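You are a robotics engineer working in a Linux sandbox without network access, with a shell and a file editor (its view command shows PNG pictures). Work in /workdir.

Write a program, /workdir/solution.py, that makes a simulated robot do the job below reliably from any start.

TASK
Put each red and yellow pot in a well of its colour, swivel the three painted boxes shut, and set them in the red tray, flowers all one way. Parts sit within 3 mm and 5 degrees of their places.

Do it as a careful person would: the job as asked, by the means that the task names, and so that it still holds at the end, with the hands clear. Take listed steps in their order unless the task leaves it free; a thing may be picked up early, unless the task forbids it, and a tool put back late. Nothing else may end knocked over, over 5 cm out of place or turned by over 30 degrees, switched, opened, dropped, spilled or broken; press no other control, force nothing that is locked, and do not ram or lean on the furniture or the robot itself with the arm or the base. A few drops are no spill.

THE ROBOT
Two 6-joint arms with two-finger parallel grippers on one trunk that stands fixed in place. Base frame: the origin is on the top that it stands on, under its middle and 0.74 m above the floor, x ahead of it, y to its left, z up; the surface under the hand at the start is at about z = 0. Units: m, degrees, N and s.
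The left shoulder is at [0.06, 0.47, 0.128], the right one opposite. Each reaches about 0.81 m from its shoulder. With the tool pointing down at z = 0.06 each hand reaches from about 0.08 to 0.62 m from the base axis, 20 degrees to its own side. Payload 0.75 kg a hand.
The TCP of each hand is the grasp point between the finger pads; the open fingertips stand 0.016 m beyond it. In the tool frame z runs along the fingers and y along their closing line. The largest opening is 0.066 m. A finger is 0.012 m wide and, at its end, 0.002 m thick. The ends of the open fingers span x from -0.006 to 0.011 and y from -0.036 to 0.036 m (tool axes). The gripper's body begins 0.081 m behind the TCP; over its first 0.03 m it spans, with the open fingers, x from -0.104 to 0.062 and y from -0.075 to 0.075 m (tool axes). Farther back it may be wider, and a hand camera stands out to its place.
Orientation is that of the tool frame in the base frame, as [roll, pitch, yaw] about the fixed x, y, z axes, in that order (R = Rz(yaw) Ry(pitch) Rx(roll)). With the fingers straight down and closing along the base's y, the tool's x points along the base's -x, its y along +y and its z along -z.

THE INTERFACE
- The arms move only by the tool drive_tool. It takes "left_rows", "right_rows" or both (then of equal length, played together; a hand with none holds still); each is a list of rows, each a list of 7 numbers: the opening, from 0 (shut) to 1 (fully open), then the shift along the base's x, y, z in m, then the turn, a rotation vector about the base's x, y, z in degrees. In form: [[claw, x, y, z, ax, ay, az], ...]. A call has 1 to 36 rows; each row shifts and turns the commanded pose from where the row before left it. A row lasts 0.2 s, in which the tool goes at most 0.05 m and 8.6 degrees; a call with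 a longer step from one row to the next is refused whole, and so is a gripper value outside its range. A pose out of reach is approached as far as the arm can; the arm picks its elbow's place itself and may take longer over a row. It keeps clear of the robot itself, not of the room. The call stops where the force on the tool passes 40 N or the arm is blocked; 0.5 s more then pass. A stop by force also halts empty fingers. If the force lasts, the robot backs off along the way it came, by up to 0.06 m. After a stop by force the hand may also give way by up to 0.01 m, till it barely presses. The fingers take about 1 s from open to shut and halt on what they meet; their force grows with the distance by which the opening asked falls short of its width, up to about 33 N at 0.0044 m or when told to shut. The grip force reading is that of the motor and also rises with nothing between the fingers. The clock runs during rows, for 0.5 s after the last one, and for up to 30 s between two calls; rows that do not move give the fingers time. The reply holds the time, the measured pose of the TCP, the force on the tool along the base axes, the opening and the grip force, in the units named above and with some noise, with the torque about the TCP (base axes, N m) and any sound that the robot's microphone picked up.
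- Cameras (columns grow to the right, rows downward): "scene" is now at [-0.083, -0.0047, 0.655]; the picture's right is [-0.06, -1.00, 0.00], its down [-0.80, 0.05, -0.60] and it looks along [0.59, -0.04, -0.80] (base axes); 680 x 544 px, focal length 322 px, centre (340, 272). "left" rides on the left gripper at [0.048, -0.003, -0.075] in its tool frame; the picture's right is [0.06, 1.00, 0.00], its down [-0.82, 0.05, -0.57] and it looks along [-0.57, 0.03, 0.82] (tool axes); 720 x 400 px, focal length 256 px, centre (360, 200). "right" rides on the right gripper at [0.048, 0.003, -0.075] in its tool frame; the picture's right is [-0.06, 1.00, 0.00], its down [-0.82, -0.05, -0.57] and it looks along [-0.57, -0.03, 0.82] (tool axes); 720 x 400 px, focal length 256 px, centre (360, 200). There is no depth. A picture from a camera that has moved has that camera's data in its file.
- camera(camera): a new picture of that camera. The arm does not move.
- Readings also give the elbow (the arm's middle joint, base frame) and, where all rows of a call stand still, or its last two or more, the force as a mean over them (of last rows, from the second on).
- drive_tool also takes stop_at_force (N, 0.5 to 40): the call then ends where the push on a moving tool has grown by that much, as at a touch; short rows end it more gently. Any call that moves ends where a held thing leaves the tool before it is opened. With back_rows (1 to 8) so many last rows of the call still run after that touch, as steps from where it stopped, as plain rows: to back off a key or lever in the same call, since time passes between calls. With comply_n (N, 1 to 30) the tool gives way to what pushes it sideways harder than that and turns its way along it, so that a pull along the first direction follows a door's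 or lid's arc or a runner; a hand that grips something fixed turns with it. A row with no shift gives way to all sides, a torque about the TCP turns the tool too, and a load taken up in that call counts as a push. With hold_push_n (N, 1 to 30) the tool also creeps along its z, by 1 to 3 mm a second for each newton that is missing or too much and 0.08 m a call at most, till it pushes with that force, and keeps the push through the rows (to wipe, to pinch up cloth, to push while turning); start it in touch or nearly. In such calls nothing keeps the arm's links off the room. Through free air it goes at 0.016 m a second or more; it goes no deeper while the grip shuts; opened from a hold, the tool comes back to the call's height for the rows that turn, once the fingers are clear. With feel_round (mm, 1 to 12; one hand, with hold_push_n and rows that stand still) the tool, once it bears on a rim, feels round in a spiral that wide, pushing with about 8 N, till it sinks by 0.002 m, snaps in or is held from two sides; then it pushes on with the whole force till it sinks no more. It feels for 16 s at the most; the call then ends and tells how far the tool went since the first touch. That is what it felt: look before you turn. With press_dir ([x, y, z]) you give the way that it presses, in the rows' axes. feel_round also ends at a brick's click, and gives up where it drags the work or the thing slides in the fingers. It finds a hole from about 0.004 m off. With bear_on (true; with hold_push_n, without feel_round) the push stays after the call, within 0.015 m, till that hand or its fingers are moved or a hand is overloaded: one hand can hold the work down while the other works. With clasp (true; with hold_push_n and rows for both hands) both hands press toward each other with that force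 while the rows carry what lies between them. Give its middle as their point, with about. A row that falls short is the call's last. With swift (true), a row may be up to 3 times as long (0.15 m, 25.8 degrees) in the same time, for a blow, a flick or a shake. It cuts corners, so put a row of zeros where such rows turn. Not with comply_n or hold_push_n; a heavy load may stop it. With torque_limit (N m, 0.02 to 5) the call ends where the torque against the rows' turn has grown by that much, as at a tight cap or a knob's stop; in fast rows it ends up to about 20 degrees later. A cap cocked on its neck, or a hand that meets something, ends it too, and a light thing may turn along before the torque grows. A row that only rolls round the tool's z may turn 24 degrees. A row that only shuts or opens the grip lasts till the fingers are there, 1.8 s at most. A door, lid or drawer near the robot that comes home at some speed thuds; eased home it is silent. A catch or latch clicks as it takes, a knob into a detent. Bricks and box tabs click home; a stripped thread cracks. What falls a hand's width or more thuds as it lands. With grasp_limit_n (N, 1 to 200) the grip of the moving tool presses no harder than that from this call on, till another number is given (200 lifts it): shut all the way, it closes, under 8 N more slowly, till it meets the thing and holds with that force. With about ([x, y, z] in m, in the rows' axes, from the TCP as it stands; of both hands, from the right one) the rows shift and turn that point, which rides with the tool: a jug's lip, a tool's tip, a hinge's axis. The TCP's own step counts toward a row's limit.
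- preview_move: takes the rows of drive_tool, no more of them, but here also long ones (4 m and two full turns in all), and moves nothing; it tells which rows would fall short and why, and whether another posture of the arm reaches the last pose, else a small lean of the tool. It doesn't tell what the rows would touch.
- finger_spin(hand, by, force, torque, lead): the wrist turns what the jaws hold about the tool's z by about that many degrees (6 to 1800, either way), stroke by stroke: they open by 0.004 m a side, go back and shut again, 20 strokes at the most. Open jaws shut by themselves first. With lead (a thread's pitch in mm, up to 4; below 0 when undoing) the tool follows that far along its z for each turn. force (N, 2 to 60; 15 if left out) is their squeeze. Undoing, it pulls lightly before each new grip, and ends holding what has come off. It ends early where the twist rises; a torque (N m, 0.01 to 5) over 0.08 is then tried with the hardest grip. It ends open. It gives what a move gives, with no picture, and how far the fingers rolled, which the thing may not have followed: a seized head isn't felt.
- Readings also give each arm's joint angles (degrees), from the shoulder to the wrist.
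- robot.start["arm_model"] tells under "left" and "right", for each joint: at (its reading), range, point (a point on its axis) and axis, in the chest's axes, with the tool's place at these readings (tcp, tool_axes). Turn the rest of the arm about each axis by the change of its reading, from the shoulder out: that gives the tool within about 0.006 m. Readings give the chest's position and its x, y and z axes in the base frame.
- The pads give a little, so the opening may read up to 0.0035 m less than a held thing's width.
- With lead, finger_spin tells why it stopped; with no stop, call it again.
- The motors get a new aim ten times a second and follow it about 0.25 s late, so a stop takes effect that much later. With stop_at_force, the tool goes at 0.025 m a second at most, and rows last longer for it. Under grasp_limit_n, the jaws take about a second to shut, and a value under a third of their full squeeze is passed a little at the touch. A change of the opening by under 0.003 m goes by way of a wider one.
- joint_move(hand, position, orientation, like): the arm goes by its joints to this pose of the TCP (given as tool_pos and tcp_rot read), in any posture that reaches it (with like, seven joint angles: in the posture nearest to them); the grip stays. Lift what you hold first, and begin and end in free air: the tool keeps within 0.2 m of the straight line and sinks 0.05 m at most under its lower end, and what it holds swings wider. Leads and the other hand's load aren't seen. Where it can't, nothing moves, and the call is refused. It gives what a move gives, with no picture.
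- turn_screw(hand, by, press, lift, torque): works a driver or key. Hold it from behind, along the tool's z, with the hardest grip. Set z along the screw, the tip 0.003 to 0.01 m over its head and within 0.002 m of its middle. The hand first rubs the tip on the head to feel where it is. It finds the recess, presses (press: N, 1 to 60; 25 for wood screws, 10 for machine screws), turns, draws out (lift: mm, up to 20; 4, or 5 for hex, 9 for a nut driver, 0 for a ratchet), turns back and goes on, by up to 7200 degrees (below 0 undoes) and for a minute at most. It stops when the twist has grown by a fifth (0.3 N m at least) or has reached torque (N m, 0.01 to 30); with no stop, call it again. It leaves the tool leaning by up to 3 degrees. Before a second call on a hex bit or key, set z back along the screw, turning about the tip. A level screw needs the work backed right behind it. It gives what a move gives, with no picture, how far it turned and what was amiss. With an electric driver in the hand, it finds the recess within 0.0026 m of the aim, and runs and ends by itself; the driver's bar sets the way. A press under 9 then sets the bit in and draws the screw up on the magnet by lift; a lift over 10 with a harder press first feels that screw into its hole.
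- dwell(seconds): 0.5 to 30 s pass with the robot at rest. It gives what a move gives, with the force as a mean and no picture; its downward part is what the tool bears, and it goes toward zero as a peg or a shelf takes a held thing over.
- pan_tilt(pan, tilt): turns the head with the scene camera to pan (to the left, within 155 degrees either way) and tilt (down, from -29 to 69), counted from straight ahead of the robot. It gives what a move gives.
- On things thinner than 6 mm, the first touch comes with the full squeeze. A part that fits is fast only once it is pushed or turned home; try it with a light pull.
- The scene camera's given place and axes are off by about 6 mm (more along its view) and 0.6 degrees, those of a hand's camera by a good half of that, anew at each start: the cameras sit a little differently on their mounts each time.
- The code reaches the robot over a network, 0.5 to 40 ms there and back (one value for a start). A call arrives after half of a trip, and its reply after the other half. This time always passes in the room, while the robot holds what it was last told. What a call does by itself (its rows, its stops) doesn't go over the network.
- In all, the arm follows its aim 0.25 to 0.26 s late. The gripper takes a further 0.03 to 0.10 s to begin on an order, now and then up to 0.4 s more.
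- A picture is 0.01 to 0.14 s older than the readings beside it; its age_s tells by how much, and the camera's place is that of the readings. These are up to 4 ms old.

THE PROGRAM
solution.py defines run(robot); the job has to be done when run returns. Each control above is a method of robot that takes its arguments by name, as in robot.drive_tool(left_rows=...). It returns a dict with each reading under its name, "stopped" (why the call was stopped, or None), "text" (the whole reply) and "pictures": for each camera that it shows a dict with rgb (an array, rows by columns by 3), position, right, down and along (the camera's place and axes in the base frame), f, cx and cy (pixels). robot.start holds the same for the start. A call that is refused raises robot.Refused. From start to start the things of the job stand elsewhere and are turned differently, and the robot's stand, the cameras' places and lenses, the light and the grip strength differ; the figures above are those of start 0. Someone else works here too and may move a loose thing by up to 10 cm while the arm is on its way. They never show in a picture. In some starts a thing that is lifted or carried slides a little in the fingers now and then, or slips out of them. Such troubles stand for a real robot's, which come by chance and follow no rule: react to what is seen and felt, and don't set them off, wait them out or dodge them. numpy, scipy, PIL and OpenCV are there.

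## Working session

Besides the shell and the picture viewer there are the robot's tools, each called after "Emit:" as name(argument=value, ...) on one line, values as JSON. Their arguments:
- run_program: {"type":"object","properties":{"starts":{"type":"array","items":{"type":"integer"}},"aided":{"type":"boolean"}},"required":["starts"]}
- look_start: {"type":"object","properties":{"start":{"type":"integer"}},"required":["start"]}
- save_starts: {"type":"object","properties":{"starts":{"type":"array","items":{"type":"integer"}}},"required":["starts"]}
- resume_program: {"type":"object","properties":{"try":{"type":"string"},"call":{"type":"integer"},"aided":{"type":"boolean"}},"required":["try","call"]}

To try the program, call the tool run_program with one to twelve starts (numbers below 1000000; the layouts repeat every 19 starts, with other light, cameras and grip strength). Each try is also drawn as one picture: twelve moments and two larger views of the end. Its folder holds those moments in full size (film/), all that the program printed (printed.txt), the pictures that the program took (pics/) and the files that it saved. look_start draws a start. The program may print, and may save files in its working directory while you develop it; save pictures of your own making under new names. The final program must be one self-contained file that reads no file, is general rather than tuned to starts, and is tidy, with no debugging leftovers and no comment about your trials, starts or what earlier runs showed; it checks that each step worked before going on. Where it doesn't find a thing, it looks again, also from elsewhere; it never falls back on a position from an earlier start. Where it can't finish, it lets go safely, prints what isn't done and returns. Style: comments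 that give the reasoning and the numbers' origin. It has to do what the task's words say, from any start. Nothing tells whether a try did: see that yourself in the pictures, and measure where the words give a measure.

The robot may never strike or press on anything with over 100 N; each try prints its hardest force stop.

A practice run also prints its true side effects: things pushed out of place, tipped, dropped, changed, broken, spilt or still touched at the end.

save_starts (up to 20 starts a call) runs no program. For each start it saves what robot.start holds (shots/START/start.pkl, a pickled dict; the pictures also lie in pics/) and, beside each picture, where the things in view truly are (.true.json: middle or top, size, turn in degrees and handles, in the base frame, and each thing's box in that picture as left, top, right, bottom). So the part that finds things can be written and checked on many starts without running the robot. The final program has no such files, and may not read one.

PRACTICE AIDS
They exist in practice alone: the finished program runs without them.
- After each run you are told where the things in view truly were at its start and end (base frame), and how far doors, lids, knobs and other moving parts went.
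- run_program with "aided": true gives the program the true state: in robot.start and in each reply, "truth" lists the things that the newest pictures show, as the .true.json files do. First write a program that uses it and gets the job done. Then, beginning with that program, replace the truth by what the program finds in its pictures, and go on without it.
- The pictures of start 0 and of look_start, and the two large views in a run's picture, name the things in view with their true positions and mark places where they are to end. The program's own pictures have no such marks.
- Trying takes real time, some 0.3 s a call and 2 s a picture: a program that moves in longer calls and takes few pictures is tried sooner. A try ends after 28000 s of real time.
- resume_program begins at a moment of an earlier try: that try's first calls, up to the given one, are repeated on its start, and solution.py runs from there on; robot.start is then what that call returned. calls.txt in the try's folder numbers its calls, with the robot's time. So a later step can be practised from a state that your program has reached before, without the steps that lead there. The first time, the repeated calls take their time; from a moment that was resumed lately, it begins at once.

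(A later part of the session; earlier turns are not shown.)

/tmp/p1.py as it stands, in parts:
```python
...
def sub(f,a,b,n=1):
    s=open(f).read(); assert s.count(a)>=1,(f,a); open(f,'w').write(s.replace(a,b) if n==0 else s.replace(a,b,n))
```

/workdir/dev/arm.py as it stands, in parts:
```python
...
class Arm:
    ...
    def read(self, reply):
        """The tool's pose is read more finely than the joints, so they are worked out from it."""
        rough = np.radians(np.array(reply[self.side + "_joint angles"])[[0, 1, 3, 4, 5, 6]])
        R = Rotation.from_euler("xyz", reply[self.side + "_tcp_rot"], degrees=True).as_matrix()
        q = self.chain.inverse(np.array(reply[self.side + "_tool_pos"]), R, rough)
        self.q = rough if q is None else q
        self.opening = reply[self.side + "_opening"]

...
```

```bash
cd /workdir/dev; cat -n work.py
```

```text
     1	# ---- The steps ----
     2	
     3	CARRY = POCKET_FLOOR + LID_TOP + 0.013      # a load travels just high enough to clear any part of the job
     4	
     5	
     6	class Hands:
     7	    """The single steps, each guided and checked by the hand's camera."""
     8	
     9	    def __init__(self, robot):
    10	        self.robot, self.table = robot, Table()
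    11	        self.arms = [Arm(robot, "left"), Arm(robot, "right")]
    12	        self.planner = Planner(self.table, self.arms)
    13	        self.origin = None      # where the thing in hand was taken from
    14	        self.bound_for = None   # the arm that travelled last, and its goal
    15	
    16	    def travel(self, arm, goal):
    17	        """Up, round and down to a pose, with 16 mm of room beside the hand and 12 mm below it.
    18	        A load goes no higher than it must, so that it cannot fall far."""
    19	        self.bound_for = arm, goal
    20	        start, points, blocks = arm.pose(), arm.points(), self.table.blocks()
    21	        levels, best = np.arange(0.0, 0.26, 0.007), None
    22	        # If the straight way is barred, the hand draws in toward its shoulder, swings out round the head's pole,
    23	        # or stands plumb on the way.
    24	        plumb = [(tip, attitude(heading(R))) for tip, R in (start, goal)]
    25	        bows = np.array([(0.0, 0.0), (0.0, -0.06), (0.0, -0.12), (0.2 * arm.sign, 0.0), (0.45 * arm.sign, 0.0)])
    26	        for stops, bow in itertools.product(([start, goal], [start, *plumb, goal]), bows):
    27	            way = [start]
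    28	            for a, b in zip(stops, stops[1:]):
    29	                way += arm.line(a, b, 0.025 if arm.load else 0.045, bow * (a[0] is not b[0]))
    30	            tips, turns = np.array([p for p, _ in way]), np.array([R for _, R in way])
    31	            outside = points @ turns.transpose(0, 2, 1)
    32	            floor = (0.013 if arm.load else CARRY) - outside[..., 2].min(1)
    33	            if not arm.load:
    34	                floor = np.maximum(floor, tips[:, 2])
    35	            tries = tips[:, None] * [1, 1, 0] + (floor[:, None] + levels)[..., None] * UP
    36	            room = np.minimum(self.table.room(tries[:, :, None] + outside[:, None] + 0.004 * UP, blocks).min(2), 0.016)
    37	            room[arm.stretch(tries, turns[:, None]) > STRETCH - 0.003] = -1.0
    38	            need = floor + levels[(room - 0.02 * levels).argmax(1)]
    39	            need[[0, -1]] = np.maximum(need[[0, -1]], tips[[0, -1], 2])
    40	            # Each height is reached a row early and kept a row longer, by steps of 20 mm at most.
    41	            apart = np.abs(np.arange(len(way))[:, None] - np.arange(len(way)))
    42	            tips[:, 2] = (need - 0.02 * np.maximum(apart - (1 if arm.load else 0), 0)).max(1)
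    43	            least = room.max(1).min()
    44	            if arm.angles(zip(tips, turns)) is not None:
    45	                merit = least - 0.03 * tips[:, 2].mean() - np.abs(bow) @ [0.005, 0.02]
    46	                if best is None or merit > best[0]:
    47	                    best = merit, least, list(zip(tips, turns))
    48	                if least >= 0.016 and tips[:, 2].max() < max(start[0][2], goal[0][2]) + 0.08:
    49	                    break
    50	        if best is None or best[1] < min(0.0, room[0].max()):       # out of a tight place, no tighter will do
    51	            raise Trouble("there is no free way for the %s hand" % arm.side)
    52	        way = best[2]
    53	        log("travel", arm.side, goal[0] * 1000, "yaw %.0f room %.3f" % (np.degrees(heading(goal[1])), best[1]), "z", np.array([p[2] for p, _ in way[::2]]) * 1000)  # DEV
    54	        up = arm.line(start, way[0], 0.015) if way[0][0][2] > start[0][2] + 0.001 else []
    55	        down = arm.line(way[-1], goal, 0.02) if way[-1][0][2] > goal[0][2] + 0.001 else []
    56	        arm.drive(up + way[1:] + down)
    57	
    58	    def park(self, arm):
    59	        """Above the arm's own base, where it hides nothing from the scene camera."""
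    60	        if not arm.parked:
    61	            arm.claw = FULL_OPENING
    62	            goal = np.r_[arm.chain.shoulder[:2] + [0.2, 0.0], 0.25], attitude(0.0)
    63	            try:
    64	                self.travel(arm, goal)
    65	            except Trouble:
    66	                tip, R = arm.pose()
    67	                arm.drive(arm.line((tip, R), (arm.chain.shoulder * 0.15 + tip * 0.85 + 0.1 * UP, R), 0.015))
    68	                arm.go(goal, 0.03)
    69	            arm.parked = True
    70	
    71	    def choose(self, arm, view, known, guesses, level=None, again=False):
    72	        """The thing as the hand's camera shows it, near one of the guesses. known is the table's record of it,
    73	        by which the boxes round it are blanked out."""
    74	        labels, first = view.label.copy(), guesses[0]
    75	        for box in self.table.boxes:
    76	            if box is not known:
    77	                in_tray = box.pocket is not None and known is self.table.tray
    78	                (box.following(known, first) if in_tray else box).hide_in(view, 5)
    79	        seen = arm.measure(view, guesses, not first.on_tray if level is None else level, again)
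    80	        view.label = labels
    81	        if seen is None:
    82	            raise Trouble("the %s is not where it was" % known.name)
    83	        return seen
    84	
    85	    def sight(self, arm, thing, known, view=None):
    86	        """Another look at a thing that this hand has just seen. A few edges will do, since a load may hide the rest."""
    87	        view = view or arm.see()
    88	        guesses = [thing] + [guess for _, guess in likely(view, thing, 0.008, 0.06, 1)]
    89	        guesses[-1].tilt = thing.tilt
    90	        return self.choose(arm, view, known, guesses, again=True)
    91	
    92	    def first_sight(self, arm, known, view=None):
    93	        """Searches as far round as the errors of both cameras can put the thing: 28 mm once the arm is calibrated.
    94	        The plan's room holds only if the thing still stands about where the survey put it."""
    95	        view = view or arm.see()
    96	        if known is self.table.tray:
    97	            known.taken = [box.pocket for box in self.table.boxes if box.pocket is not None]
    98	        guesses = []
    99	        for form in self.table.forms(known):
   100	            rated = likely(view, form, 0.028 if arm.calibrated else 0.052, 0.2, 4)
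   101	            guesses += [guess.facing(view) for rating, guess in rated if rating > rated[0][0] - 0.1]
   102	        seen = self.choose(arm, view, known, guesses + [known] + self.table.guises(guesses[0]))
   103	        if seen.toppled != known.toppled:
   104	            self.table.boxes[self.table.boxes.index(known)] = seen.moved(seen.at * [1, 1, 0], lid=0.0)
   105	            raise Trouble("the %s does not lie as expected" % known.name)
   106	        log("offset", (seen.at - known.at) * 1000, np.round(np.degrees(wrap(seen.yaw - known.yaw))))  # DEV
   107	        if not known.round and abs(np.sin(seen.yaw - known.yaw)) > 0.2:
   108	            raise Trouble("the %s has been turned" % known.name)
   109	        return arm.register(view, seen, known)
   110	
   111	    def take(self, move):
   112	        """Look at the thing from above, come down round it with two more looks, grip it and check the grip."""
   113	        arm, known, grip = move.arm, move.thing, move.grip
   114	        arm.claw = grip.opening
   115	        # Which way a lying pot's mouth points shows only to a camera that looks along the table.
   116	        self.travel(arm, raised(grip.pose(known, 0.3 if known.round and known.quarters == 1 else None), HOVER))
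   117	        if arm.opening < grip.opening - 0.01:
   118	            arm.jaws(0.0)
   119	            raise Trouble("something keeps the %s hand from opening" % arm.side)
   120	        if known.round:
   121	            self.table.spotted = [pot for pot in self.table.spotted if pot.apart(known) > 0.025]
   122	        seen = self.first_sight(arm, known)
   123	        if not known.round:
   124	            self.note_lid(known, seen)
   125	        elif seen.quarters != known.quarters or (seen.quarters == 1 and np.cos(seen.yaw - known.yaw) < 0.8):
   126	            self.table.note(known, seen)
   127	            raise Trouble("the %s does not stand as expected" % known.name)
   128	        elif seen.quarters != 1:
   129	            seen.yaw, seen.turn = known.yaw, seen.turn @ rz(known.yaw - seen.yaw)
   130	        top = max(block[4] for block in seen.blocks()) - seen.at[2]
   131	        for rise in (top + 0.0125 - grip.point[2], 0.0):        # first with the fingertips 9 mm above it
   132	            arm.go(raised(grip.pose(seen), rise), 0.015)
   133	            seen = self.sight(arm, seen, known)
   134	            arm.trim(raised(grip.pose(seen), rise), 0.0015 if rise else 0.002)
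   135	        tip, R = arm.pose()
   136	        miss = R.T @ (grip.pose(seen)[0] - tip)
   137	        if np.abs(miss).max() > 0.0045:
   138	            raise Trouble("the %s hand did not get round the %s" % (arm.side, known.name))
   139	        arm.jaws(0.0)
   140	        # The jaws centre the thing, and square a box to themselves.
   141	        turned, at = R.T @ seen.turn, R.T @ (seen.at - tip)
   142	        if not known.round:
   143	            square = np.cross(turned[:, 1] * np.sign(turned[1, 1]), [0.0, 1.0, 0.0])
   144	            turned = turn(square) @ turned
   145	            at = R.T @ (seen.at + seen.turn @ grip.point - tip) - turned @ grip.point
   146	        at[1] = -(turned @ grip.point)[1]
   147	        arm.load, arm.hold = known.moved(seen.at, seen.yaw, seen.lid), (turned, at)
   148	        arm.load.pocket, arm.load.on_tray, self.origin = None, False, seen
   149	        log("gripped", known.name, arm.opening, miss * 1000, at * 1000)  # DEV
   150	        if not arm.holding():
   151	            arm.load = None
   152	            arm.jaws(grip.opening)
   153	            raise Trouble("the %s hand has no proper hold of the %s" % (arm.side, known.name))
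   154	        (self.table.pots if known.round else self.table.boxes).remove(known)
   155	        if known.round:
   156	            self.table.note(known, None)
   157	        else:
   158	            self.table.unseen.append(known)
   159	            known.seated = False
   160	
   161	    def note_lid(self, known, seen):
   162	        """A plan made for a shut box is void if the close look shows its lid ajar or its flower at the other end.
   163	        Of a box that may lean on the tray's rim, the lid's angle is known too roughly to be strict."""
   164	        if known.shut and seen.lid > (AJAR if known.on_tray else 1.5 * SHUT):
   165	            known.shut = False
   166	            raise Trouble("a lid has come ajar")
   167	        if np.cos(seen.yaw - known.yaw) < 0:
   168	            raise Trouble("a box stands the other way round")
   169	
   170	    @staticmethod
   171	    def pose_for(arm, target):
   172	        """The hand's pose that brings its load to stand like the target. A pot needs only to be about upright."""
   173	        R = rz(target.yaw) @ arm.hold[0].T
   174	        if target.round:
   175	            lean = np.arctan2(R[:2, 2] @ rz(heading(R))[:2, 0], -R[2, 2])
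   176	            R = attitude(heading(R), lean)
   177	            return target.at + target.middle - R @ (arm.hold[1] + arm.hold[0] @ arm.load.middle), R
   178	        return target.at - R @ arm.hold[1], R
   179	
   180	    def let_go(self, arm):
   181	        """Open just wide enough, and rise clear of the thing."""
   182	        load, arm.load = arm.load, None
   183	        arm.jaws(load.width + 0.007)
   184	        arm.go(raised(arm.pose(), 0.03), 0.01, free=False)
   185	
   186	    def lower(self, arm, target, press=0.001):
   187	        """Straight down with the wrist as it is; returns how far above the target the load has stopped."""
   188	        tip = self.pose_for(arm, target)[0]
   189	        arm.go((tip - press * UP, arm.pose()[1]), 0.006, free=False)
   190	        log("lowered", (arm.pose()[0] - tip) * 1000)  # DEV
   191	        return arm.pose()[0][2] - tip[2]
   192	
   193	    def set_down(self, arm, target):
   194	        """Put the load on the table, if the hand's camera shows the place to be still free."""
   195	        self.travel(arm, raised(self.pose_for(arm, target), 0.025))
   196	        view = arm.see()
   197	        middle = target.skin().mean(0)
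   198	        around = view.labels(view.project(target.world((middle + 1.15 * (target.skin() - middle)) * [1, 1, 0])))
   199	        if among(around, (WOOD, WHITE, RED, YELLOW)).mean() > 0.3:
   200	            raise Trouble("the place for the %s is no longer free" % target.name)
   201	        arm.go(raised(self.pose_for(arm, target), 0.008), 0.015)
   202	        if self.lower(arm, target) > 0.006:
   203	            raise Trouble("the %s came down on something" % target.name)
   204	        self.record(arm, target)
   205	        self.let_go(arm)
   206	
   207	    def record(self, arm, place):
   208	        """Enter the load in the table where it is about to be left, so that the hand keeps clear of it."""
   209	        left = arm.load.moved(place.at, place.yaw)
   210	        left.confirmed = False
   211	        if left.round:
   212	            self.table.pots.append(left)
   213	        else:
   214	            self.table.unseen = [box for box in self.table.unseen if box.filled is not left.filled]
   215	            self.table.boxes.append(left)
   216	        return left
   217	
   218	    def approach(self, move, rise, back=0.0):
   219	        """Bring the load high over its place in the anchor, and as much of the way back toward the camera's side
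   220	        as there is room for. Returns the anchor as seen from there."""
   221	        arm = move.arm
   222	        tip, R = raised(self.pose_for(arm, move.target), rise)
   223	        for share in (1.0, 0.5, 0.0):
   224	            goal = tip - share * back * rz(heading(R))[:, 0], R
   225	            room = self.table.room(goal[0] + arm.points() @ R.T, self.table.blocks()).min()
   226	            if room > 0.01 and arm.solve(goal) is not None:
   227	                break
   228	        self.travel(arm, goal)
   229	        return self.first_sight(arm, move.anchor)
   230	
   231	    def line_up(self, move, anchor, hover, tolerance):
   232	        """Bring the load to hover(its place) and correct that by one more look. Returns the anchor and the place."""
   233	        move.arm.go(hover(move.target.following(move.anchor, anchor)), 0.012)
   234	        anchor = self.sight(move.arm, anchor, move.anchor)
   235	        target = move.target.following(move.anchor, anchor)
   236	        move.arm.trim(hover(target), tolerance)
   237	        return anchor, target
< truncated lines 238-244 >
...ward upright: the hand takes it leaning one way and lets go leaning the other."""
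   245	        arm, target = move.arm, move.target
   246	        self.take(move)
   247	        R = attitude(target.yaw + move.grip.yaw, move.grip.release)
   248	        tip = target.at + target.middle - R @ (arm.hold[1] + arm.hold[0] @ arm.load.middle)
   249	        self.travel(arm, (tip + 0.015 * UP, R))
   250	        arm.go((tip + 0.001 * UP, R), 0.006, free=False)
   251	        arm.see()  # DEV
   252	        self.table.pots.append(target)
   253	        self.table.mishaps.append(target.at)
   254	        self.let_go(arm)
   255	        arm.see()  # DEV
   256	
   257	    def fill(self, move):
   258	        """Put a pot in its well, which leaves it 2.3 mm all round but has no room for the fingers to open:
   259	        they stop 2 mm above the box, and the pot slides down the rest."""
   260	        arm, known = move.arm, move.anchor
   261	        self.take(move)
   262	        known.checked = False
   263	        box = self.approach(move, 0.035)
   264	        box, target = self.line_up(move, box, lambda place: raised(self.pose_for(arm, place), 0.01), 0.001)
   265	        if self.lower(arm, target) > 0.006:
   266	            raise Trouble("the %s did not enter its well" % target.name)
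   267	        if arm.pose()[0][2] < box.at[2] + BOX_TOP + 0.0005:
   268	            arm.go(raised(arm.pose(), 0.003))
   269	        # The way down strays by up to 3 mm, and a pot that brushes the well's edge may tip and wedge.
   270	        tip, R = arm.pose()
   271	        middle = tip + R @ (arm.hold[1] + arm.hold[0] @ arm.load.middle)
   272	        arm.trim((tip + (target.at - middle) * [1, 1, 0], R), 0.0013)
   273	        log("released", (arm.pose()[0] + arm.pose()[1] @ (arm.hold[1] + arm.hold[0] @ arm.load.middle) - target.at - target.middle) * 1000)  # DEV
   274	        dev_offset(arm)  # DEV
   275	        arm.load = None
   276	        arm.jaws(target.width + 0.006)
   277	        if arm.opening < target.width + 0.004:      # the tips brace in the well and would lift the box
   278	            arm.jaws(target.width - 0.008)
   279	        arm.go(raised(arm.pose(), 0.02), 0.01)
   280	        arm.claw = FULL_OPENING
   281	        arm.go(raised(arm.pose(), 0.02))
   282	        view = arm.see()
   283	        box = self.sight(arm, box, known, view)
   284	        there, high_side = box.content(view, target.colour)
   285	        known.filled[target.colour] = known.checked = there and high_side is None
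   286	        if not known.checked:
   287	            raise Trouble("the %s is not seen to stand in its well" % target.name)
   288	
   289	    def press_home(self, arm, known, box, colour, side):
   290	        """Press a leaning pot's high side down to 2 mm under the rim of a level pot, with the closed fingers.
   291	        They slant outward, as the rim does when the pot rolls back; a plumb push would only jam it."""
   292	        def point(out, height):
   293	            return box.well(colour, WELL_FLOOR + height) + out * rz(box.yaw) @ side
   294	
   295	        R = self.planner.into_box(arm, known, point(0.01, POT_H), box.yaw + np.arctan2(side[1], side[0]))
   296	        if R is None:
   297	            return
   298	        self.travel(arm, (point(0.0, 0.065), R))
   299	        box = self.sight(arm, box, known)
   300	        arm.jaws(0.0)
   301	        above, home = (point(0.005, POT_H + 0.015), R), (point(0.011, POT_H - 0.002), R)
   302	        arm.go(above, 0.012)
   303	        arm.trim(above, 0.0015)
   304	        arm.go(home, 0.002, free=False)
   305	        log("pressed", (arm.pose()[0] - home[0]) * 1000, side)  # DEV
   306	        arm.go(raised(above, 0.015), 0.008, free=False)
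   307	
   308	    def look_into(self, known, arm, pose):
   309	        """Find out what the wells hold, and press a pot home that leans in one. If it still leans after
   310	        three presses, it is left so; the lid will show whether it lies low enough."""
   311	        for presses in range(4):
   312	            arm.claw = FULL_OPENING
   313	            self.travel(arm, pose)
   314	            view = arm.see()
   315	            seen, leaning = self.first_sight(arm, known, view), None
   316	            for colour in WELL_X:
   317	                known.filled[colour], side = seen.content(view, colour)
   318	                if side is not None:
   319	                    leaning = colour, side
   320	            if not leaning or presses == 3:
   321	                break
   322	            self.press_home(arm, known, seen, *leaning)
   323	        known.checked = True
   324	
   325	    def hunt(self, spot, arm, pose):
   326	        """Look for missing pots round a spot. The nearest box, if it shows, sets the picture right."""
   327	        table = self.table
   328	        arm.claw = FULL_OPENING
   329	        self.travel(arm, pose)
   330	        view = arm.see()
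   331	        nearest = min(table.boxes, key=lambda box: gap_to(box.blocks(), spot))
   332	        try:
   333	            seen = self.first_sight(arm, nearest, view)
   334	        except Trouble:
   335	            seen = nearest
   336	        for thing in table.things():
   337	            (seen if thing is nearest else thing).hide_in(view, 3 if thing is nearest else 8)
   338	        near = table.allowed & (np.linalg.norm(CELLS - spot, axis=2) < 0.12)
   339	        table.searched |= near & swept(view)
   340	        for colour in (colour for colour in WELL_X if table.missing(colour) > 0):
   341	            for blob in find_pots(view, near, colour)[:2]:
   342	                pot = arm.measure(view, [blob] + table.guises(blob), level=True)
   343	                log("  blob", blob.at * 1000, "%.2f %.2f" % (blob.rating, blob.share), pot)  # DEV
   344	                if pot:
   345	                    table.spotted.append(Pot(pot.at * [1, 1, 0] + nearest.at - seen.at, colour))
   346	                    break
   347	
   348	    def shut(self, known, arm, yaw, lean):
   349	        """Push the lid round with the closed fingers, look, and push again until it is shut."""
   350	        def look_from_above():
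   351	            arm.claw = FULL_OPENING
   352	            self.travel(arm, (known.at + 0.085 * UP - 0.008 * rz(yaw)[:, 0], attitude(yaw, lean)))
   353	            return arm.see()
   354	
   355	        view = look_from_above()
   356	        seen = self.first_sight(arm, known, view)
   357	        for colour in WELL_X if known.lid > 1.9 else (): log("  wells", seen.content(view, colour))  # DEV
   358	        for _ in range(5):
   359	            known.at[:2], known.yaw, known.lid = seen.at[:2], seen.yaw, seen.lid
   360	            if seen.lid < SHUT:
   361	                known.shut = True
   362	                return
   363	            choice = self.planner.push(arm, known)
   364	            if choice is None:
   365	                raise Trouble("the lid has no room to turn")
   366	            yaw, lean = choice[2:]
   367	            self.travel(arm, raised(push_path(seen, yaw, lean)[0], 0.04))
   368	            seen = self.sight(arm, seen, known)
   369	            path = push_path(seen, yaw, lean)
   370	            arm.jaws(0.0)
   371	            arm.go(path[0], 0.012)
   372	            if np.linalg.norm(arm.pose()[0] - path[0][0]) > 0.007:
   373	                raise Trouble("the fingers did not get down beside the lid")
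   374	            back = path[-1][0] + 0.008 * rz(seen.yaw)[:, 1], path[-1][1]
   375	            away = arm.line(path[-1], back, 0.008) + arm.line(back, raised(back, 0.03), 0.015)
   376	            arm.drive(path[1:] + [path[-1]] * 2 + away, free=False)
   377	            known.lid = 0.0
   378	            view = look_from_above()
   379	            # Box and lid have both turned by unknown amounts; an open lid is credited with its larger area.
   380	            rated = [(rating + 0.1 * min(lid, 1.2), guess) for lid in np.radians([0, 8, 18, 35, 55, 80, 105, 130])
   381	                     for rating, guess in likely(view, seen.moved(seen.at, seen.yaw - 0.2, lid), 0.032, 0.36, 3)]
   382	            guesses = [guess.facing(view) for _, guess in sorted(rated, key=lambda pair: -pair[0])[:8]]
   383	            seen = self.choose(arm, view, known, guesses)
   384	        raise Trouble("the lid does not stay shut")
   385	
   386	    def tip_over(self, known, arm, yaw):
   387	        """Stand a toppled box on its bottom again. The lid keeps the pots in their wells meanwhile."""
   388	        arm.claw = FULL_OPENING
   389	        self.travel(arm, (known.at + (TOPPLED_TOP + 0.04) * UP - 0.008 * rz(yaw)[:, 0], attitude(yaw)))
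   390	        view = arm.see()
   391	        seen = self.first_sight(arm, known, view)
   392	        side = seen.lid_side(view)
   393	        if not side:
   394	            raise Trouble("it does not show on which side the toppled box has its lid")
   395	        path = tipping_path(seen, side, yaw)
   396	        arm.go(raised(path[0], 0.02), 0.015)
   397	        arm.trim(raised(path[0], 0.02), 0.002)
   398	        arm.go(path[0], 0.008)
   399	        landing = known.world(np.array([0.0, -side * (LID_TOP + TOPPLED_TOP) / 2, 0.0]))
   400	        self.table.boxes[self.table.boxes.index(known)] = Box(landing, known.yaw).succeed(known)
   401	        self.table.mishaps.append(landing)
   402	        arm.drive(path[1:] + arm.line(path[-1], raised(path[-1], 0.03), 0.015), free=False)
   403	        arm.see()  # DEV
   404	
   405	    def seat(self, move):
   406	        """Set a box in its pocket. That leaves it 1.3 mm all round, little more than the joints stray. So it dips in
   407	        gently first; if it meets the rim, it is lifted and lined up anew, as sliding it would drag the tray along."""
   408	        arm, depth = move.arm, TRAY_TOP - POCKET_FLOOR
   409	        self.take(move)
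   410	        for box in self.table.boxes:
   411	            box.confirmed = False
   412	
   413	        def hover(aside, place):
   414	            """From here a dip of 4 mm brings the box to the rim, so far aside from the middle."""
   415	            tip, R = self.pose_for(arm, place.moved(place.world(aside)))
   416	            return tip + depth * UP - 0.004 * arm.slope(), R
   417	
   418	        # The picture ends about under the camera, and 50 mm farther ahead for each radian of lean.
   419	        # The hand stands back until the tray's near end is 12 mm inside it.
   420	        ahead = move.grip.point[0] * np.cos(move.grip.yaw) + 0.05 * move.grip.lean
   421	        tray = self.approach(move, CARRY, max(0.026 + ahead, 0.0))
   422	        # After two misses the camera's error is to blame, and the aim is shifted in turn.
   423	        for aside in 0.001 * np.array([[0, 0, 0], [0, 0, 0], [1, 0, 0], [-1, 0, 0], [0, 1, 0], [0, -1, 0]]):
   424	            tray, target = self.line_up(move, tray, functools.partial(hover, aside), 0.0005)
   425	            rim = self.pose_for(arm, target)[0][2] + depth
   426	            arm.dip(rim - 0.006)
   427	            log("dipped", (arm.pose()[0] - self.pose_for(arm, target)[0]) @ rz(target.yaw) * 1000)  # DEV
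   428	            if arm.pose()[0][2] < rim - 0.001:
   429	                self.lower(arm, target, 0.002)
   430	            # With one end on the rim, the box pivots between the pads and lets the hand sink; a picture shows that.
   431	            arm.see()
   432	            tip, R = arm.pose()
   433	            corners = tip + (rectangle(BOX_HALF, 0.0) @ arm.hold[0].T + arm.hold[1]) @ R.T
   434	            log("corners", (corners[:, 2] - POCKET_FLOOR) * 1000)  # DEV
   435	            if corners[:, 2].max() < TRAY_TOP - 0.004:
   436	                break
   437	            log("ON RIM")  # DEV
   438	            arm.go(raised(self.pose_for(arm, target), depth + 0.014), 0.008, free=False)
   439	        else:
   440	            raise Trouble("the box does not enter its pocket")
   441	        self.table.relate(self.record(arm, move.target))
   442	        self.let_go(arm)
   443	
   444	    def look_over(self, arm, pose):
   445	        """Measure the tray and the lids in it in one picture. A seated box lies level and in the middle of
   446	        its pocket; one that rests on the rim is 12 mm higher along some side, and rolled by 15 degrees if that is
   447	        a long one. Glare widens a lid by a pixel or so, which makes it seem up to 6 mm nearer. The limits lie midway."""
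   448	        arm.claw = FULL_OPENING
   449	        self.travel(arm, pose)
   450	        view = arm.see()
   451	        tray, top = self.first_sight(arm, self.table.tray, view), rectangle(BOX_HALF, LID_TOP)
   452	        boxes = [box for box in self.table.boxes if box.pocket is not None]
   453	        for box in boxes:
   454	            box.confirmed, box.seated = True, False
   455	            expected = box.following(self.table.tray, tray)
   456	            expected.lid, expected.yaw_spread = 0.0, 0.012      # the pocket allows 1.5 degrees either way
   457	            seen = self.choose(arm, view, box, [expected], level=False)
   458	            miss = (top @ seen.turn.T + seen.at - tray.at) @ tray.turn - tray.local(expected.world(top))
   459	            log("seat check", miss[:, 2] * 1000, miss.mean(0) * 1000, "share %.2f lid %.1f" % (seen.share, np.degrees(seen.lid)))  # DEV
   460	            lift, roll = (miss[:, 2] + np.roll(miss[:, 2], 1)).max() / 2, seen.tilt @ seen.turn[:, 0]
   461	            flat = lift < 0.009 and abs(roll) < np.radians(7.0) and np.linalg.norm(miss.mean(0)[:2]) < 0.005
   462	            box.shut = seen.lid < (1.5 * SHUT if flat else AJAR)
   463	            box.seated = flat and box.shut
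   464	        if not all(box.seated for box in boxes):
   465	            raise Trouble("a box is not seen to lie shut and flat in its pocket")
   466	
   467	    def put_back(self, arm):
   468	        """After trouble: set the load down where it came from, or else on the nearest free place."""
   469	        for attempt in range(4):
   470	            if not arm.load:
   471	                return
   472	            places = [] if self.origin.on_tray else [self.origin.moved(self.origin.at * [1, 1, 0])]
   473	            places += [place for _, place in self.planner.free_places(arm.load, [arm], self.origin.at)]
   474	            places = [place for place in places if arm.solve(raised(self.pose_for(arm, place), CARRY)) is not None]
   475	            try:
   476	                self.set_down(arm, places[min(3 * attempt, len(places) - 1)])
   477	            except (Trouble, IndexError) as trouble:
   478	                print("while setting down:", trouble)
   479	        if arm.load:        # as a last resort, straight down where it is
   480	            tip, R = arm.pose()
   481	            arm.go(raised((tip, R), -(tip + R @ arm.hold[1])[2]), 0.006, free=False)
   482	            self.let_go(arm)
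```

```bash
cd /workdir/dev; cat -n job.py; cat debug.py; cat head.py
```

```text
     1	# ---- The job ----
     2	
     3	HEAD_POSES = [dict(pan=pan, tilt=tilt) for pan, tilt in ((0, 55), (12, 60), (-12, 60), (0, 48))]
     4	PATIENCE = 30           # rounds in a row without progress; a search, a hand-over and a retry take half as many
     5	HUNTS = 8               # close looks for a missing pot, before the pots in sight get their turn
     6	
     7	
     8	class Job(Hands):
     9	    """Surveys the table, does the next step, and so on: pots first, then the lids, then the tray."""
    10	
    11	    def __init__(self, robot):
    12	        super().__init__(robot)
    13	        self.hunts, self.looks = 0, 0       # close looks and turns of the head that were in vain
    14	        self.uncovered = []                 # where boxes were put that have been lifted off their hiding places
    15	
    16	    def draw_back(self):
    17	        for arm in self.arms:
    18	            self.put_back(arm)
    19	            if arm.setbacks >= 4:       # with no progress between them, a wrong fit may have spoilt its calibration
    20	                arm.forget()
    21	            self.park(arm)
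    22	        self.origin = None
    23	
    24	    def survey(self):
    25	        picture = self.robot.camera(camera="scene")["pictures"]["scene"]
    26	        view = View(picture)
    27	        self.table.survey(view)
    28	        dev_survey(view, self.table, picture)  # DEV
    29	
    30	    def calibrate(self, arm):
    31	        """Looks at the nearest box or the tray, with the wrist turned different ways, teach the arm's errors."""
    32	        thing = min(self.table.boxes + [self.table.tray], key=lambda thing: abs(arm.polar(thing.at)[1] - 0.35))
    33	        bearing, radius = arm.polar(thing.at)
    34	        tip = thing.at + 0.075 * UP - max(radius - 0.53, 0.0) * rz(bearing)[:, 0]
    35	        arm.claw = FULL_OPENING
    36	        for twist in (-0.8, 0.8):
    37	            pose = tip, attitude(bearing + twist)
    38	            if self.planner.merits(arm, [pose], FULL_OPENING, self.table.blocks())[0] > 0:
    39	                self.travel(arm, pose)
    40	                self.first_sight(arm, thing)
    41	        arm.calibrated = True
    42	        log("error", np.degrees(arm.error[:6]), arm.error[6:9] * 1000, np.degrees(arm.error[9:]))  # DEV
    43	
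    44	    def hunt_step(self):
    45	        """A hidden pot could be knocked over, so it is sought before anything is moved."""
    46	        table = self.table
    47	        if all(table.missing(colour) <= 0 for colour in WELL_X):
    48	            self.hunts = 0
    49	            return None
    50	        while self.hunts < HUNTS:
    51	            spot = table.hiding_place()
    52	            if spot is None:
    53	                break
    54	            table.searched |= np.linalg.norm(CELLS - spot, axis=2) < 0.02
    55	            look = self.planner.look_at(spot)
    56	            if look:
    57	                self.hunts += 1
    58	                return self.hunt, spot, *look
    59	        return None
    60	
    61	    def uncover_step(self):
    62	        """An open lid can hide a whole pot from every side. So each box is carried off once, the one first
    63	        round which the cameras have seen least."""
    64	        table = self.table
    65	        if all(table.missing(colour) <= 0 for colour in WELL_X):
    66	            return None
    67	        unseen = CELLS[table.unswept & ~table.searched]
    68	        for box in sorted(table.boxes, key=lambda box: -(gap_to(box.blocks()[1:], unseen) < 0.02).sum()):
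    69	            move = box.clear_of(self.uncovered, 0.04) and self.planner.aside(box, vacate=True)
    70	            if move:
    71	                self.uncovered.append(move.target)
    72	                return self.carry_aside, move
    73	        return None
    74	
    75	    def pot_step(self):
    76	        """Right a toppled pot, make room, or fill the well that is easiest to fill."""
    77	        table, planner = self.table, self.planner
    78	        pots = [pot for pot in table.pots if table.wanted(pot.colour)]
    79	        for pot in (pot for pot in pots if pot.quarters):
    80	            move = best_of(planner.turn_up(arm, pot) for arm in self.arms)
    81	            if move:
    82	                return self.turn_up, move
    83	            move = planner.aside(pot)
    84	            if move:
    85	                return self.carry_aside, move
    86	        pots = [pot for pot in pots if not pot.quarters]
    87	        grips = {(arm, pot): planner.grips(arm, pot) for arm in self.arms for pot in pots}
    88	        empty = {colour: [box for box in table.boxes if not box.filled[colour]] for colour in WELL_X}
    89	
    90	        def fills(arm, pot, grips):
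    91	            return best_of(planner.into_well(arm, pot, grips, box) for box in empty[pot.colour])
    92	
    93	        # A box that leaves the fingers no room beside a pot is moved first, while it is still empty.
    94	        for pot in pots:
    95	            if max((merit for arm in self.arms for merit, _ in grips[arm, pot]), default=-1) < 0.1:
    96	                box = min(table.boxes, key=lambda box: gap_to(box.blocks(), pot.at))
    97	                move = gap_to(box.blocks(), pot.at) < 0.045 and planner.aside(box)
    98	                if move:
    99	                    return self.carry_aside, move
   100	        moves = []
   101	        for (arm, pot), options in grips.items():
   102	            move = fills(arm, pot, options)
   103	            if move:
   104	                # A pot that only this arm reaches goes first; that spares handing it over later.
   105	                move.merit += 0.5 * (not all(grips[other, pot] for other in self.arms))
   106	                moves.append(move)
   107	        if moves:
   108	            return self.fill, best_of(moves)
   109	        # No arm can both take a pot and reach an empty well: hand the pot over, or else bring a box nearer.
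   110	        for pot in sorted(pots, key=lambda pot: abs(pot.at[1])):
   111	            move = planner.aside(pot, lambda arm, place: fills(
   112	                arm, pot, [(1.0, POT_GRIPS[0])] if place is None else planner.grips(arm, place)))
   113	            if move:
   114	                return self.carry_aside, move
   115	        for box in (box for boxes in empty.values() for box in boxes):
   116	            move = pots and planner.aside(box)
   117	            if move and move.target.apart(box) > 0.02:
   118	                return self.carry_aside, move
   119	        return None
   120	
   121	    def lid_step(self):
   122	        """Shut the lid with the most room, or carry a box to where its lid has room."""
   123	        boxes = [box for box in self.table.boxes if not box.shut]
   124	        pushes = [(push, box) for box in boxes for push in (self.planner.push(arm, box) for arm in self.arms) if push]
   125	        if pushes:
   126	            push, box = max(pushes, key=lambda pair: pair[0][0])
   127	            return self.shut, box, *push[1:]
   128	        for box in boxes:
   129	            move = self.planner.aside(box, lambda arm, place: place is None or self.planner.push(arm, place))
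   130	            if move:
   131	                return self.carry_aside, move
   132	        return None
   133	
   134	    def righting_step(self, box):
   135	        """Tip a toppled box over, or carry it to where it has room for that."""
   136	        planner = self.planner
   137	        ways = list(filter(None, (planner.tipping(arm, box) for arm in self.arms)))
   138	        if ways:
   139	            return self.tip_over, box, *max(ways, key=lambda way: way[0])[1:]
   140	        move = planner.aside(box, lambda arm, place: place is None or planner.tipping(arm, place), wanted=0.08)
   141	        return move and (self.carry_aside, move)
   142	
   143	    def tray_step(self):
   144	        """Check the tray after each box, seat the next one, or hand it over to the arm that can."""
   145	        planner = self.planner
   146	        unconfirmed = any(box.pocket is not None and not box.confirmed for box in self.table.boxes)
   147	        look = unconfirmed and planner.look_down(self.table.tray, 0.13)     # from there the whole tray is in view
   148	        if look:
   149	            return self.look_over, *look
   150	        boxes = [box for box in self.table.boxes if not box.seated]
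   151	        boxes = [box for box in boxes if box.on_tray] or boxes      # one that lies on the tray is in the others' way
   152	        move = best_of(planner.into_pocket(arm, box, planner.grips(arm, box)) for box in boxes for arm in self.arms)
   153	
   154	        def seats(least, arm, place):
   155	            there = place and planner.into_pocket(arm, place, planner.grips(arm, place))
   156	            return place is None or (there and there.merit > least)
   157	
   158	        # A move at the end of an arm's reach is the last resort. The new place has to promise clearly more
   159	        # than is asked of it afterwards, or the box would be carried to and fro.
   160	        for least in (0.3, -np.inf):
   161	            if move and move.merit > least:
   162	                return self.seat, move
   163	            for box in boxes:
   164	                aside = planner.aside(box, functools.partial(seats, least + 0.4))
   165	                if aside:
   166	                    return self.carry_aside, aside
   167	        return None
   168	
   169	    def undone(self):
   170	        """What is left of the job, as (count, words)."""
   171	        table = self.table
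   172	        boxes = table.boxes + table.unseen
   173	        counts = [(table.wanted(colour), COLOUR_NAME[colour] + " pot(s) not in a well") for colour in WELL_X]
   174	        counts += [(3 - sum(box.shut for box in boxes), "lid(s) not shut"),
   175	                   (3 - sum(box.seated for box in table.boxes), "box(es) not in the tray")]
   176	        return [item for item in counts if item[0]]
   177	
   178	    def next_step(self):
   179	        """The step to take now, as (method, its arguments), or None."""
   180	        table = self.table
   181	        if len(table.boxes) < 3 or table.tray is None:
   182	            return None
   183	        for arm in self.arms:
   184	            if not arm.calibrated:
   185	                return self.calibrate, arm
   186	        for box in table.boxes:
   187	            if box.toppled:
   188	                return self.righting_step(box)
   189	            look = not box.checked and self.planner.look_down(box, 0.085)
   190	            if look:
   191	                return self.look_into, box, *look
   192	        if any(table.wanted(colour) for colour in WELL_X):
   193	            return self.hunt_step() or self.pot_step() or self.uncover_step()
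   194	        if not all(box.shut for box in table.boxes):
   195	            return self.lid_step()
   196	        return self.tray_step()
   197	
   198	    def search_anew(self):
   199	        self.hunts = 0
   200	        self.table.searched[:] = False
   201	
   202	    def look_elsewhere(self):
   203	        """Something is not found, or no way to it: turn the head, and look into the wells and corners again."""
   204	        self.looks += 1
   205	        self.robot.pan_tilt(**HEAD_POSES[self.looks % len(HEAD_POSES)])
   206	        self.search_anew()
   207	        if any(self.table.wanted(colour) for colour in WELL_X):
   208	            for box in self.table.boxes:
   209	                box.checked = False
   210	        log("LOOK ELSEWHERE", self.undone())  # DEV
   211	
   212	    def note_setback(self, trouble):
   213	        print("Setback:", trouble)
   214	        log("TROUBLE", trouble, "" if isinstance(trouble, Trouble) else __import__("traceback").format_exc())  # DEV
   215	        if self.bound_for:
   216	            arm = self.bound_for[0]
   217	            arm.setbacks += 1
   218	            self.planner.snags.append(self.bound_for)
   219	            if self.origin and not arm.load:        # what it had taken may now lie anywhere near
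   220	                self.table.mishaps.append(arm.pose()[0] * [1, 1, 0])
   221	                self.search_anew()
   222	
   223	    def work(self):
   224	        """Round after round, until nothing is left to do or nothing helps."""
   225	        least, idle = np.inf, 0
   226	        self.robot.pan_tilt(**HEAD_POSES[0])
   227	        while idle < PATIENCE + 3:      # the last rounds serve only to let go and draw back
   228	            idle += 1
   229	            try:
   230	                self.draw_back()
   231	                self.survey()
   232	                left = sum(count for count, _ in self.undone())
   233	                if left < least:
   234	                    least, idle, self.looks = left, 0, 0
   235	                    for arm in self.arms:
   236	                        arm.setbacks = 0
   237	                if idle >= PATIENCE or self.looks >= 2 * len(HEAD_POSES):
   238	                    return
   239	                step = self.next_step()
   240	                if step:
   241	                    dev_step(step)  # DEV
   242	                    step[0](*step[1:])
   243	                elif left:
   244	                    self.look_elsewhere()
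   245	                else:
   246	                    return
   247	            except Exception as trouble:    # whatever it was, the next round sets the load down and looks afresh
   248	                self.note_setback(trouble)
   249	
   250	
   251	def run(robot):
   252	    dev_start(robot)  # DEV
   253	    job = Job(robot)
   254	    job.work()
   255	    undone = ["%d %s" % item for item in job.undone()]
   256	    print("Not done: " + "; ".join(undone) if undone else "Done.")
import os
np.set_printoptions(precision=1, suppress=True, linewidth=200)
DEV = dict(n=0, t=0.0, f=None, im=None, cpu=time.process_time())
def log(*a):
    if DEV['f'] is None: DEV['f'] = open('log.txt', 'w')
    print('%5.0f' % DEV['t'], *a, file=DEV['f'], flush=True)
def dev_start(robot):
    os.makedirs('d', exist_ok=True)
    for name in ('drive_tool', 'dwell'):
        def wrapped(f=getattr(robot, name), **k):
            r = f(**k); DEV['t'] = r['t']; return r
        try: setattr(robot, name, wrapped)
        except Exception as e: print(e)
def dev_picture(arm, view, picture):
    DEV['n'] += 1; DEV['im'] = np.ascontiguousarray(picture['rgb'][..., ::-1]).copy(); DEV['name'] = 'd/%03d' % DEV['n']
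    cv2.imwrite(DEV['name'] + '.jpg', DEV['im'])
    pickle.dump(dict(png=cv2.imencode('.png', picture['rgb'])[1], pic={k: v for k, v in picture.items() if k != 'rgb'}, place=view.place, axes=view.axes, side=arm.side, q=arm.q, error=arm.error, doubt=arm.doubt, opening=arm.opening, mount=arm.mount, optics=arm.optics,
                     hold=arm.hold if arm.load else None, load=arm.load and (arm.load.name, arm.load.lid)), open(DEV['name'] + '.pkl', 'wb'))
def dev_fit(name, view, edges, pose, fit, x):
    log('  fit #%d' % DEV['n'], name, 'share %.2f n %d' % (fit.share, fit.found), x)
    R, t, lid = pose(fit.x)
    for kind, pts, w, ol in edges(view, R, t, lid):
        for u in view.pixel((swivel(pts, lid) if ol else pts) @ R.T + t):
            if np.abs(u).max() < 2000 and view.labels(u) != HIDDEN: cv2.circle(DEV['im'], tuple(int(v) for v in np.rint(u * 16)), 14, (255, 0, 255) if 'hold' in name else (255, 128, 0), -1, cv2.LINE_AA, 4)
    cv2.putText(DEV['im'], '#%d t%.0f' % (DEV['n'], DEV['t']), (125, 14), 0, 0.5, (255, 255, 255)); cv2.imwrite(DEV['name'] + '.jpg', DEV['im'])
def dev_survey(view, table, picture):
    DEV['n'] += 1; im = np.ascontiguousarray(picture['rgb'][..., ::-1]).copy()
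    for z, c in ((0, (255, 0, 255)),):
        u = np.rint(view.project(CELLS[table.clear[z] == 0])).astype(int); u = u[(u[:, 0] >= 0) & (u[:, 0] < im.shape[1]) & (u[:, 1] >= 0) & (u[:, 1] < im.shape[0])]; im[u[:, 1], u[:, 0], 1] = 0
    for t in table.things() + table.doubtful:
        for s in t.solids():
            p = view.project(t.world(s)); cv2.polylines(im, [np.rint(p[hull(p)]).astype('i4')], True, (0, 0, 0) if t in table.doubtful else (255, 255, 0), 1)
    cv2.putText(im, '#%d t%.0f' % (DEV['n'], DEV['t']), (125, 180), 0, 0.5, (255, 0, 0)); cv2.imwrite('d/%03d.jpg' % DEV['n'], im)
    pickle.dump(dict(png=cv2.imencode('.png', picture['rgb'])[1], pic={k: v for k, v in picture.items() if k != 'rgb'}, side='scene',
        boxes=[(b.at, b.yaw, b.lid, dict(b.filled), b.shut, b.seated) for b in table.boxes]), open('d/%03d.pkl' % DEV['n'], 'wb'))
    log('SURVEY #%d cpu %.0f' % (DEV['n'], time.process_time() - DEV['cpu']), ' '.join('%s(%.0f,%.0f%s|%.2f %.2f)' % (t.name[0], *t.at[:2] * 1000, '' if t.round else ',%.0f' % np.degrees(t.yaw) + (',l%.0f%s%s%s%s' % (np.degrees(t.lid), 'R' * int(t.filled[RED]), 'Y' * int(t.filled[YELLOW]), 'S' * int(t.shut), 'T' * int(t.seated)) if t.name == 'box' else ''), getattr(t, 'rating', 0), getattr(t, 'share', 0)) for t in table.things()))
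def describe(step):
    m = step[1]
    if isinstance(m, Move): return '%s %s %s (%.0f,%.0f)->(%.0f,%.0f) merit %.2f grip x%.0f z%.0f yaw %.0f lean %.0f open %.0f' % (step[0].__name__, m.arm.side, m.thing.name, *m.thing.at[:2] * 1000, *m.target.at[:2] * 1000, m.merit, m.grip.point[0] * 1000, m.grip.point[2] * 1000, np.degrees(m.grip.yaw), np.degrees(m.grip.lean), m.grip.opening * 1000)
    return step[0].__name__ + ' ' + ' '.join(getattr(a, 'side', None) or (str(a.at[:2] * 1000) if hasattr(a, 'at') else str(np.round(a, 2)) if isinstance(a, (float, np.ndarray)) else '') for a in step[1:])
def dev_step(step): log('STEP', describe(step))
SABOTAGE = {}
DEV['rng'] = np.random.default_rng(sum(map(ord, os.getcwd())) * 7919)
def dev_sabotage(arm, rows):
    """open the jaws for a moment in the middle of a carry"""
    kind = arm.load and ('pot' if arm.load.round else 'box')
    if not kind or len(rows) < 12 or (SABOTAGE.get('shut') and not arm.load.shut if kind == 'box' else False) or DEV['rng'].random() > SABOTAGE.get(kind, 0) or DEV.get('drops', 0) >= SABOTAGE.get('most', 3): return rows
    DEV['drops'] = DEV.get('drops', 0) + 1
    k = int(DEV['rng'].integers(int(len(rows) * SABOTAGE.get('from', 0)) or 2, len(rows) - 4)); rest = np.array(rows[k + 3:])
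    log('SABOTAGE', kind, k, len(rows)); wide = min((arm.load.width + 0.012) / FULL_OPENING, 1.0)
    p, R = arm.chain.forward(arm.aim)
    for r in rest[::-1]: p, R = p - r[1:4], turn(-np.radians(r[4:])) @ R
    arm.aim = arm.chain.inverse(p, R, arm.aim)
    return rows[:k] + [[wide] + r[1:] for r in rows[k:k + 3]] + [[wide] + [0.0] * 6] * 2 + [[0.0] * 7]
OFFSET = 0.0
def dev_offset(arm):
    """let go of a pot off the well's middle"""
    if not OFFSET: return
    tip, R = arm.pose(); a = DEV['rng'].uniform(0, 2 * np.pi); d = DEV['rng'].uniform(0.7, 1.3) * OFFSET * np.array([np.cos(a), np.sin(a), 0.0])
    arm.trim((tip + d / 2, R), 0.0005); arm.trim((tip + d, arm.pose()[1]), 0.0005); log('OFFSET', (arm.pose()[0] - tip) * 1000)
def dev_resume(robot, job):
    """after resume_program nothing is known of the wells"""
    job.survey()
    for box in job.table.boxes: box.checked = False
import pickle, time
```

```bash
cd /workdir/dev; python3 - <<'E'
exec(open('/tmp/p1.py').read())
sub('work.py','''        its pocket; one that rests on the rim is 12 mm higher along some side, and rolled by 15 degrees if that is
        a long one. Glare widens a lid by a pixel or so, which makes it seem up to 6 mm nearer. The limits lie midway."""''','''        its pocket; one that rests on the rim is 12 mm higher along some side, and rolled by 15 degrees if that is
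        a long one. Glare widens a lid by a pixel or so, which makes it seem up to 6 mm nearer, so the limit for
        the height lies midway between 6 and 12 mm."""''')
E
./build.sh; echo "SABOTAGE.update({'box': 0.6, 'most': 3, 'from': 0.45, 'shut': True})" >> ../solution.py; awk 'length>120 && !/# DEV$/ {print FILENAME": "FNR}' top.py geo.py kin.py lab.py shapes.py view.py hand.py things.py survey.py arm.py table.py plan.py work.py job.py; cat s.sh l.sh
```

```text
2566 ../solution.py
#!/bin/bash
# one line per run: steps and troubles
for d in "$@"; do echo "== $d: $(grep -E 'STEP|TROUBLE|ON RIM|LOOK ELSE|SABOTAGE' /workdir/runs/$d/log.txt | sed -E 's/^ *([0-9]+) STEP ([a-z_]+) (left|right)? ?.*/\2/; s/^ *([0-9]+) (TROUBLE|LOOK ELSEWHERE) (.*)/[t\1 \3]/; s/^ *([0-9]+) ON RIM.*/RIM\1/; s/^ *([0-9]+) SABOTAGE.*/DROP\1/' | cut -c1-70 | tr '\n' ' ')"; done
#!/bin/bash
# l.sh RUN t0 t1 [drive]: the log between two times
awk -v a=$2 -v b=$3 '$1>=a && $1<=b' /workdir/runs/$1/log.txt | ( [ -n "$4" ] && cat || grep -v "  drive" ) | sed -E 's/ +/ /g; s/ z \[.*//' | cut -c1-${W:-200}
```

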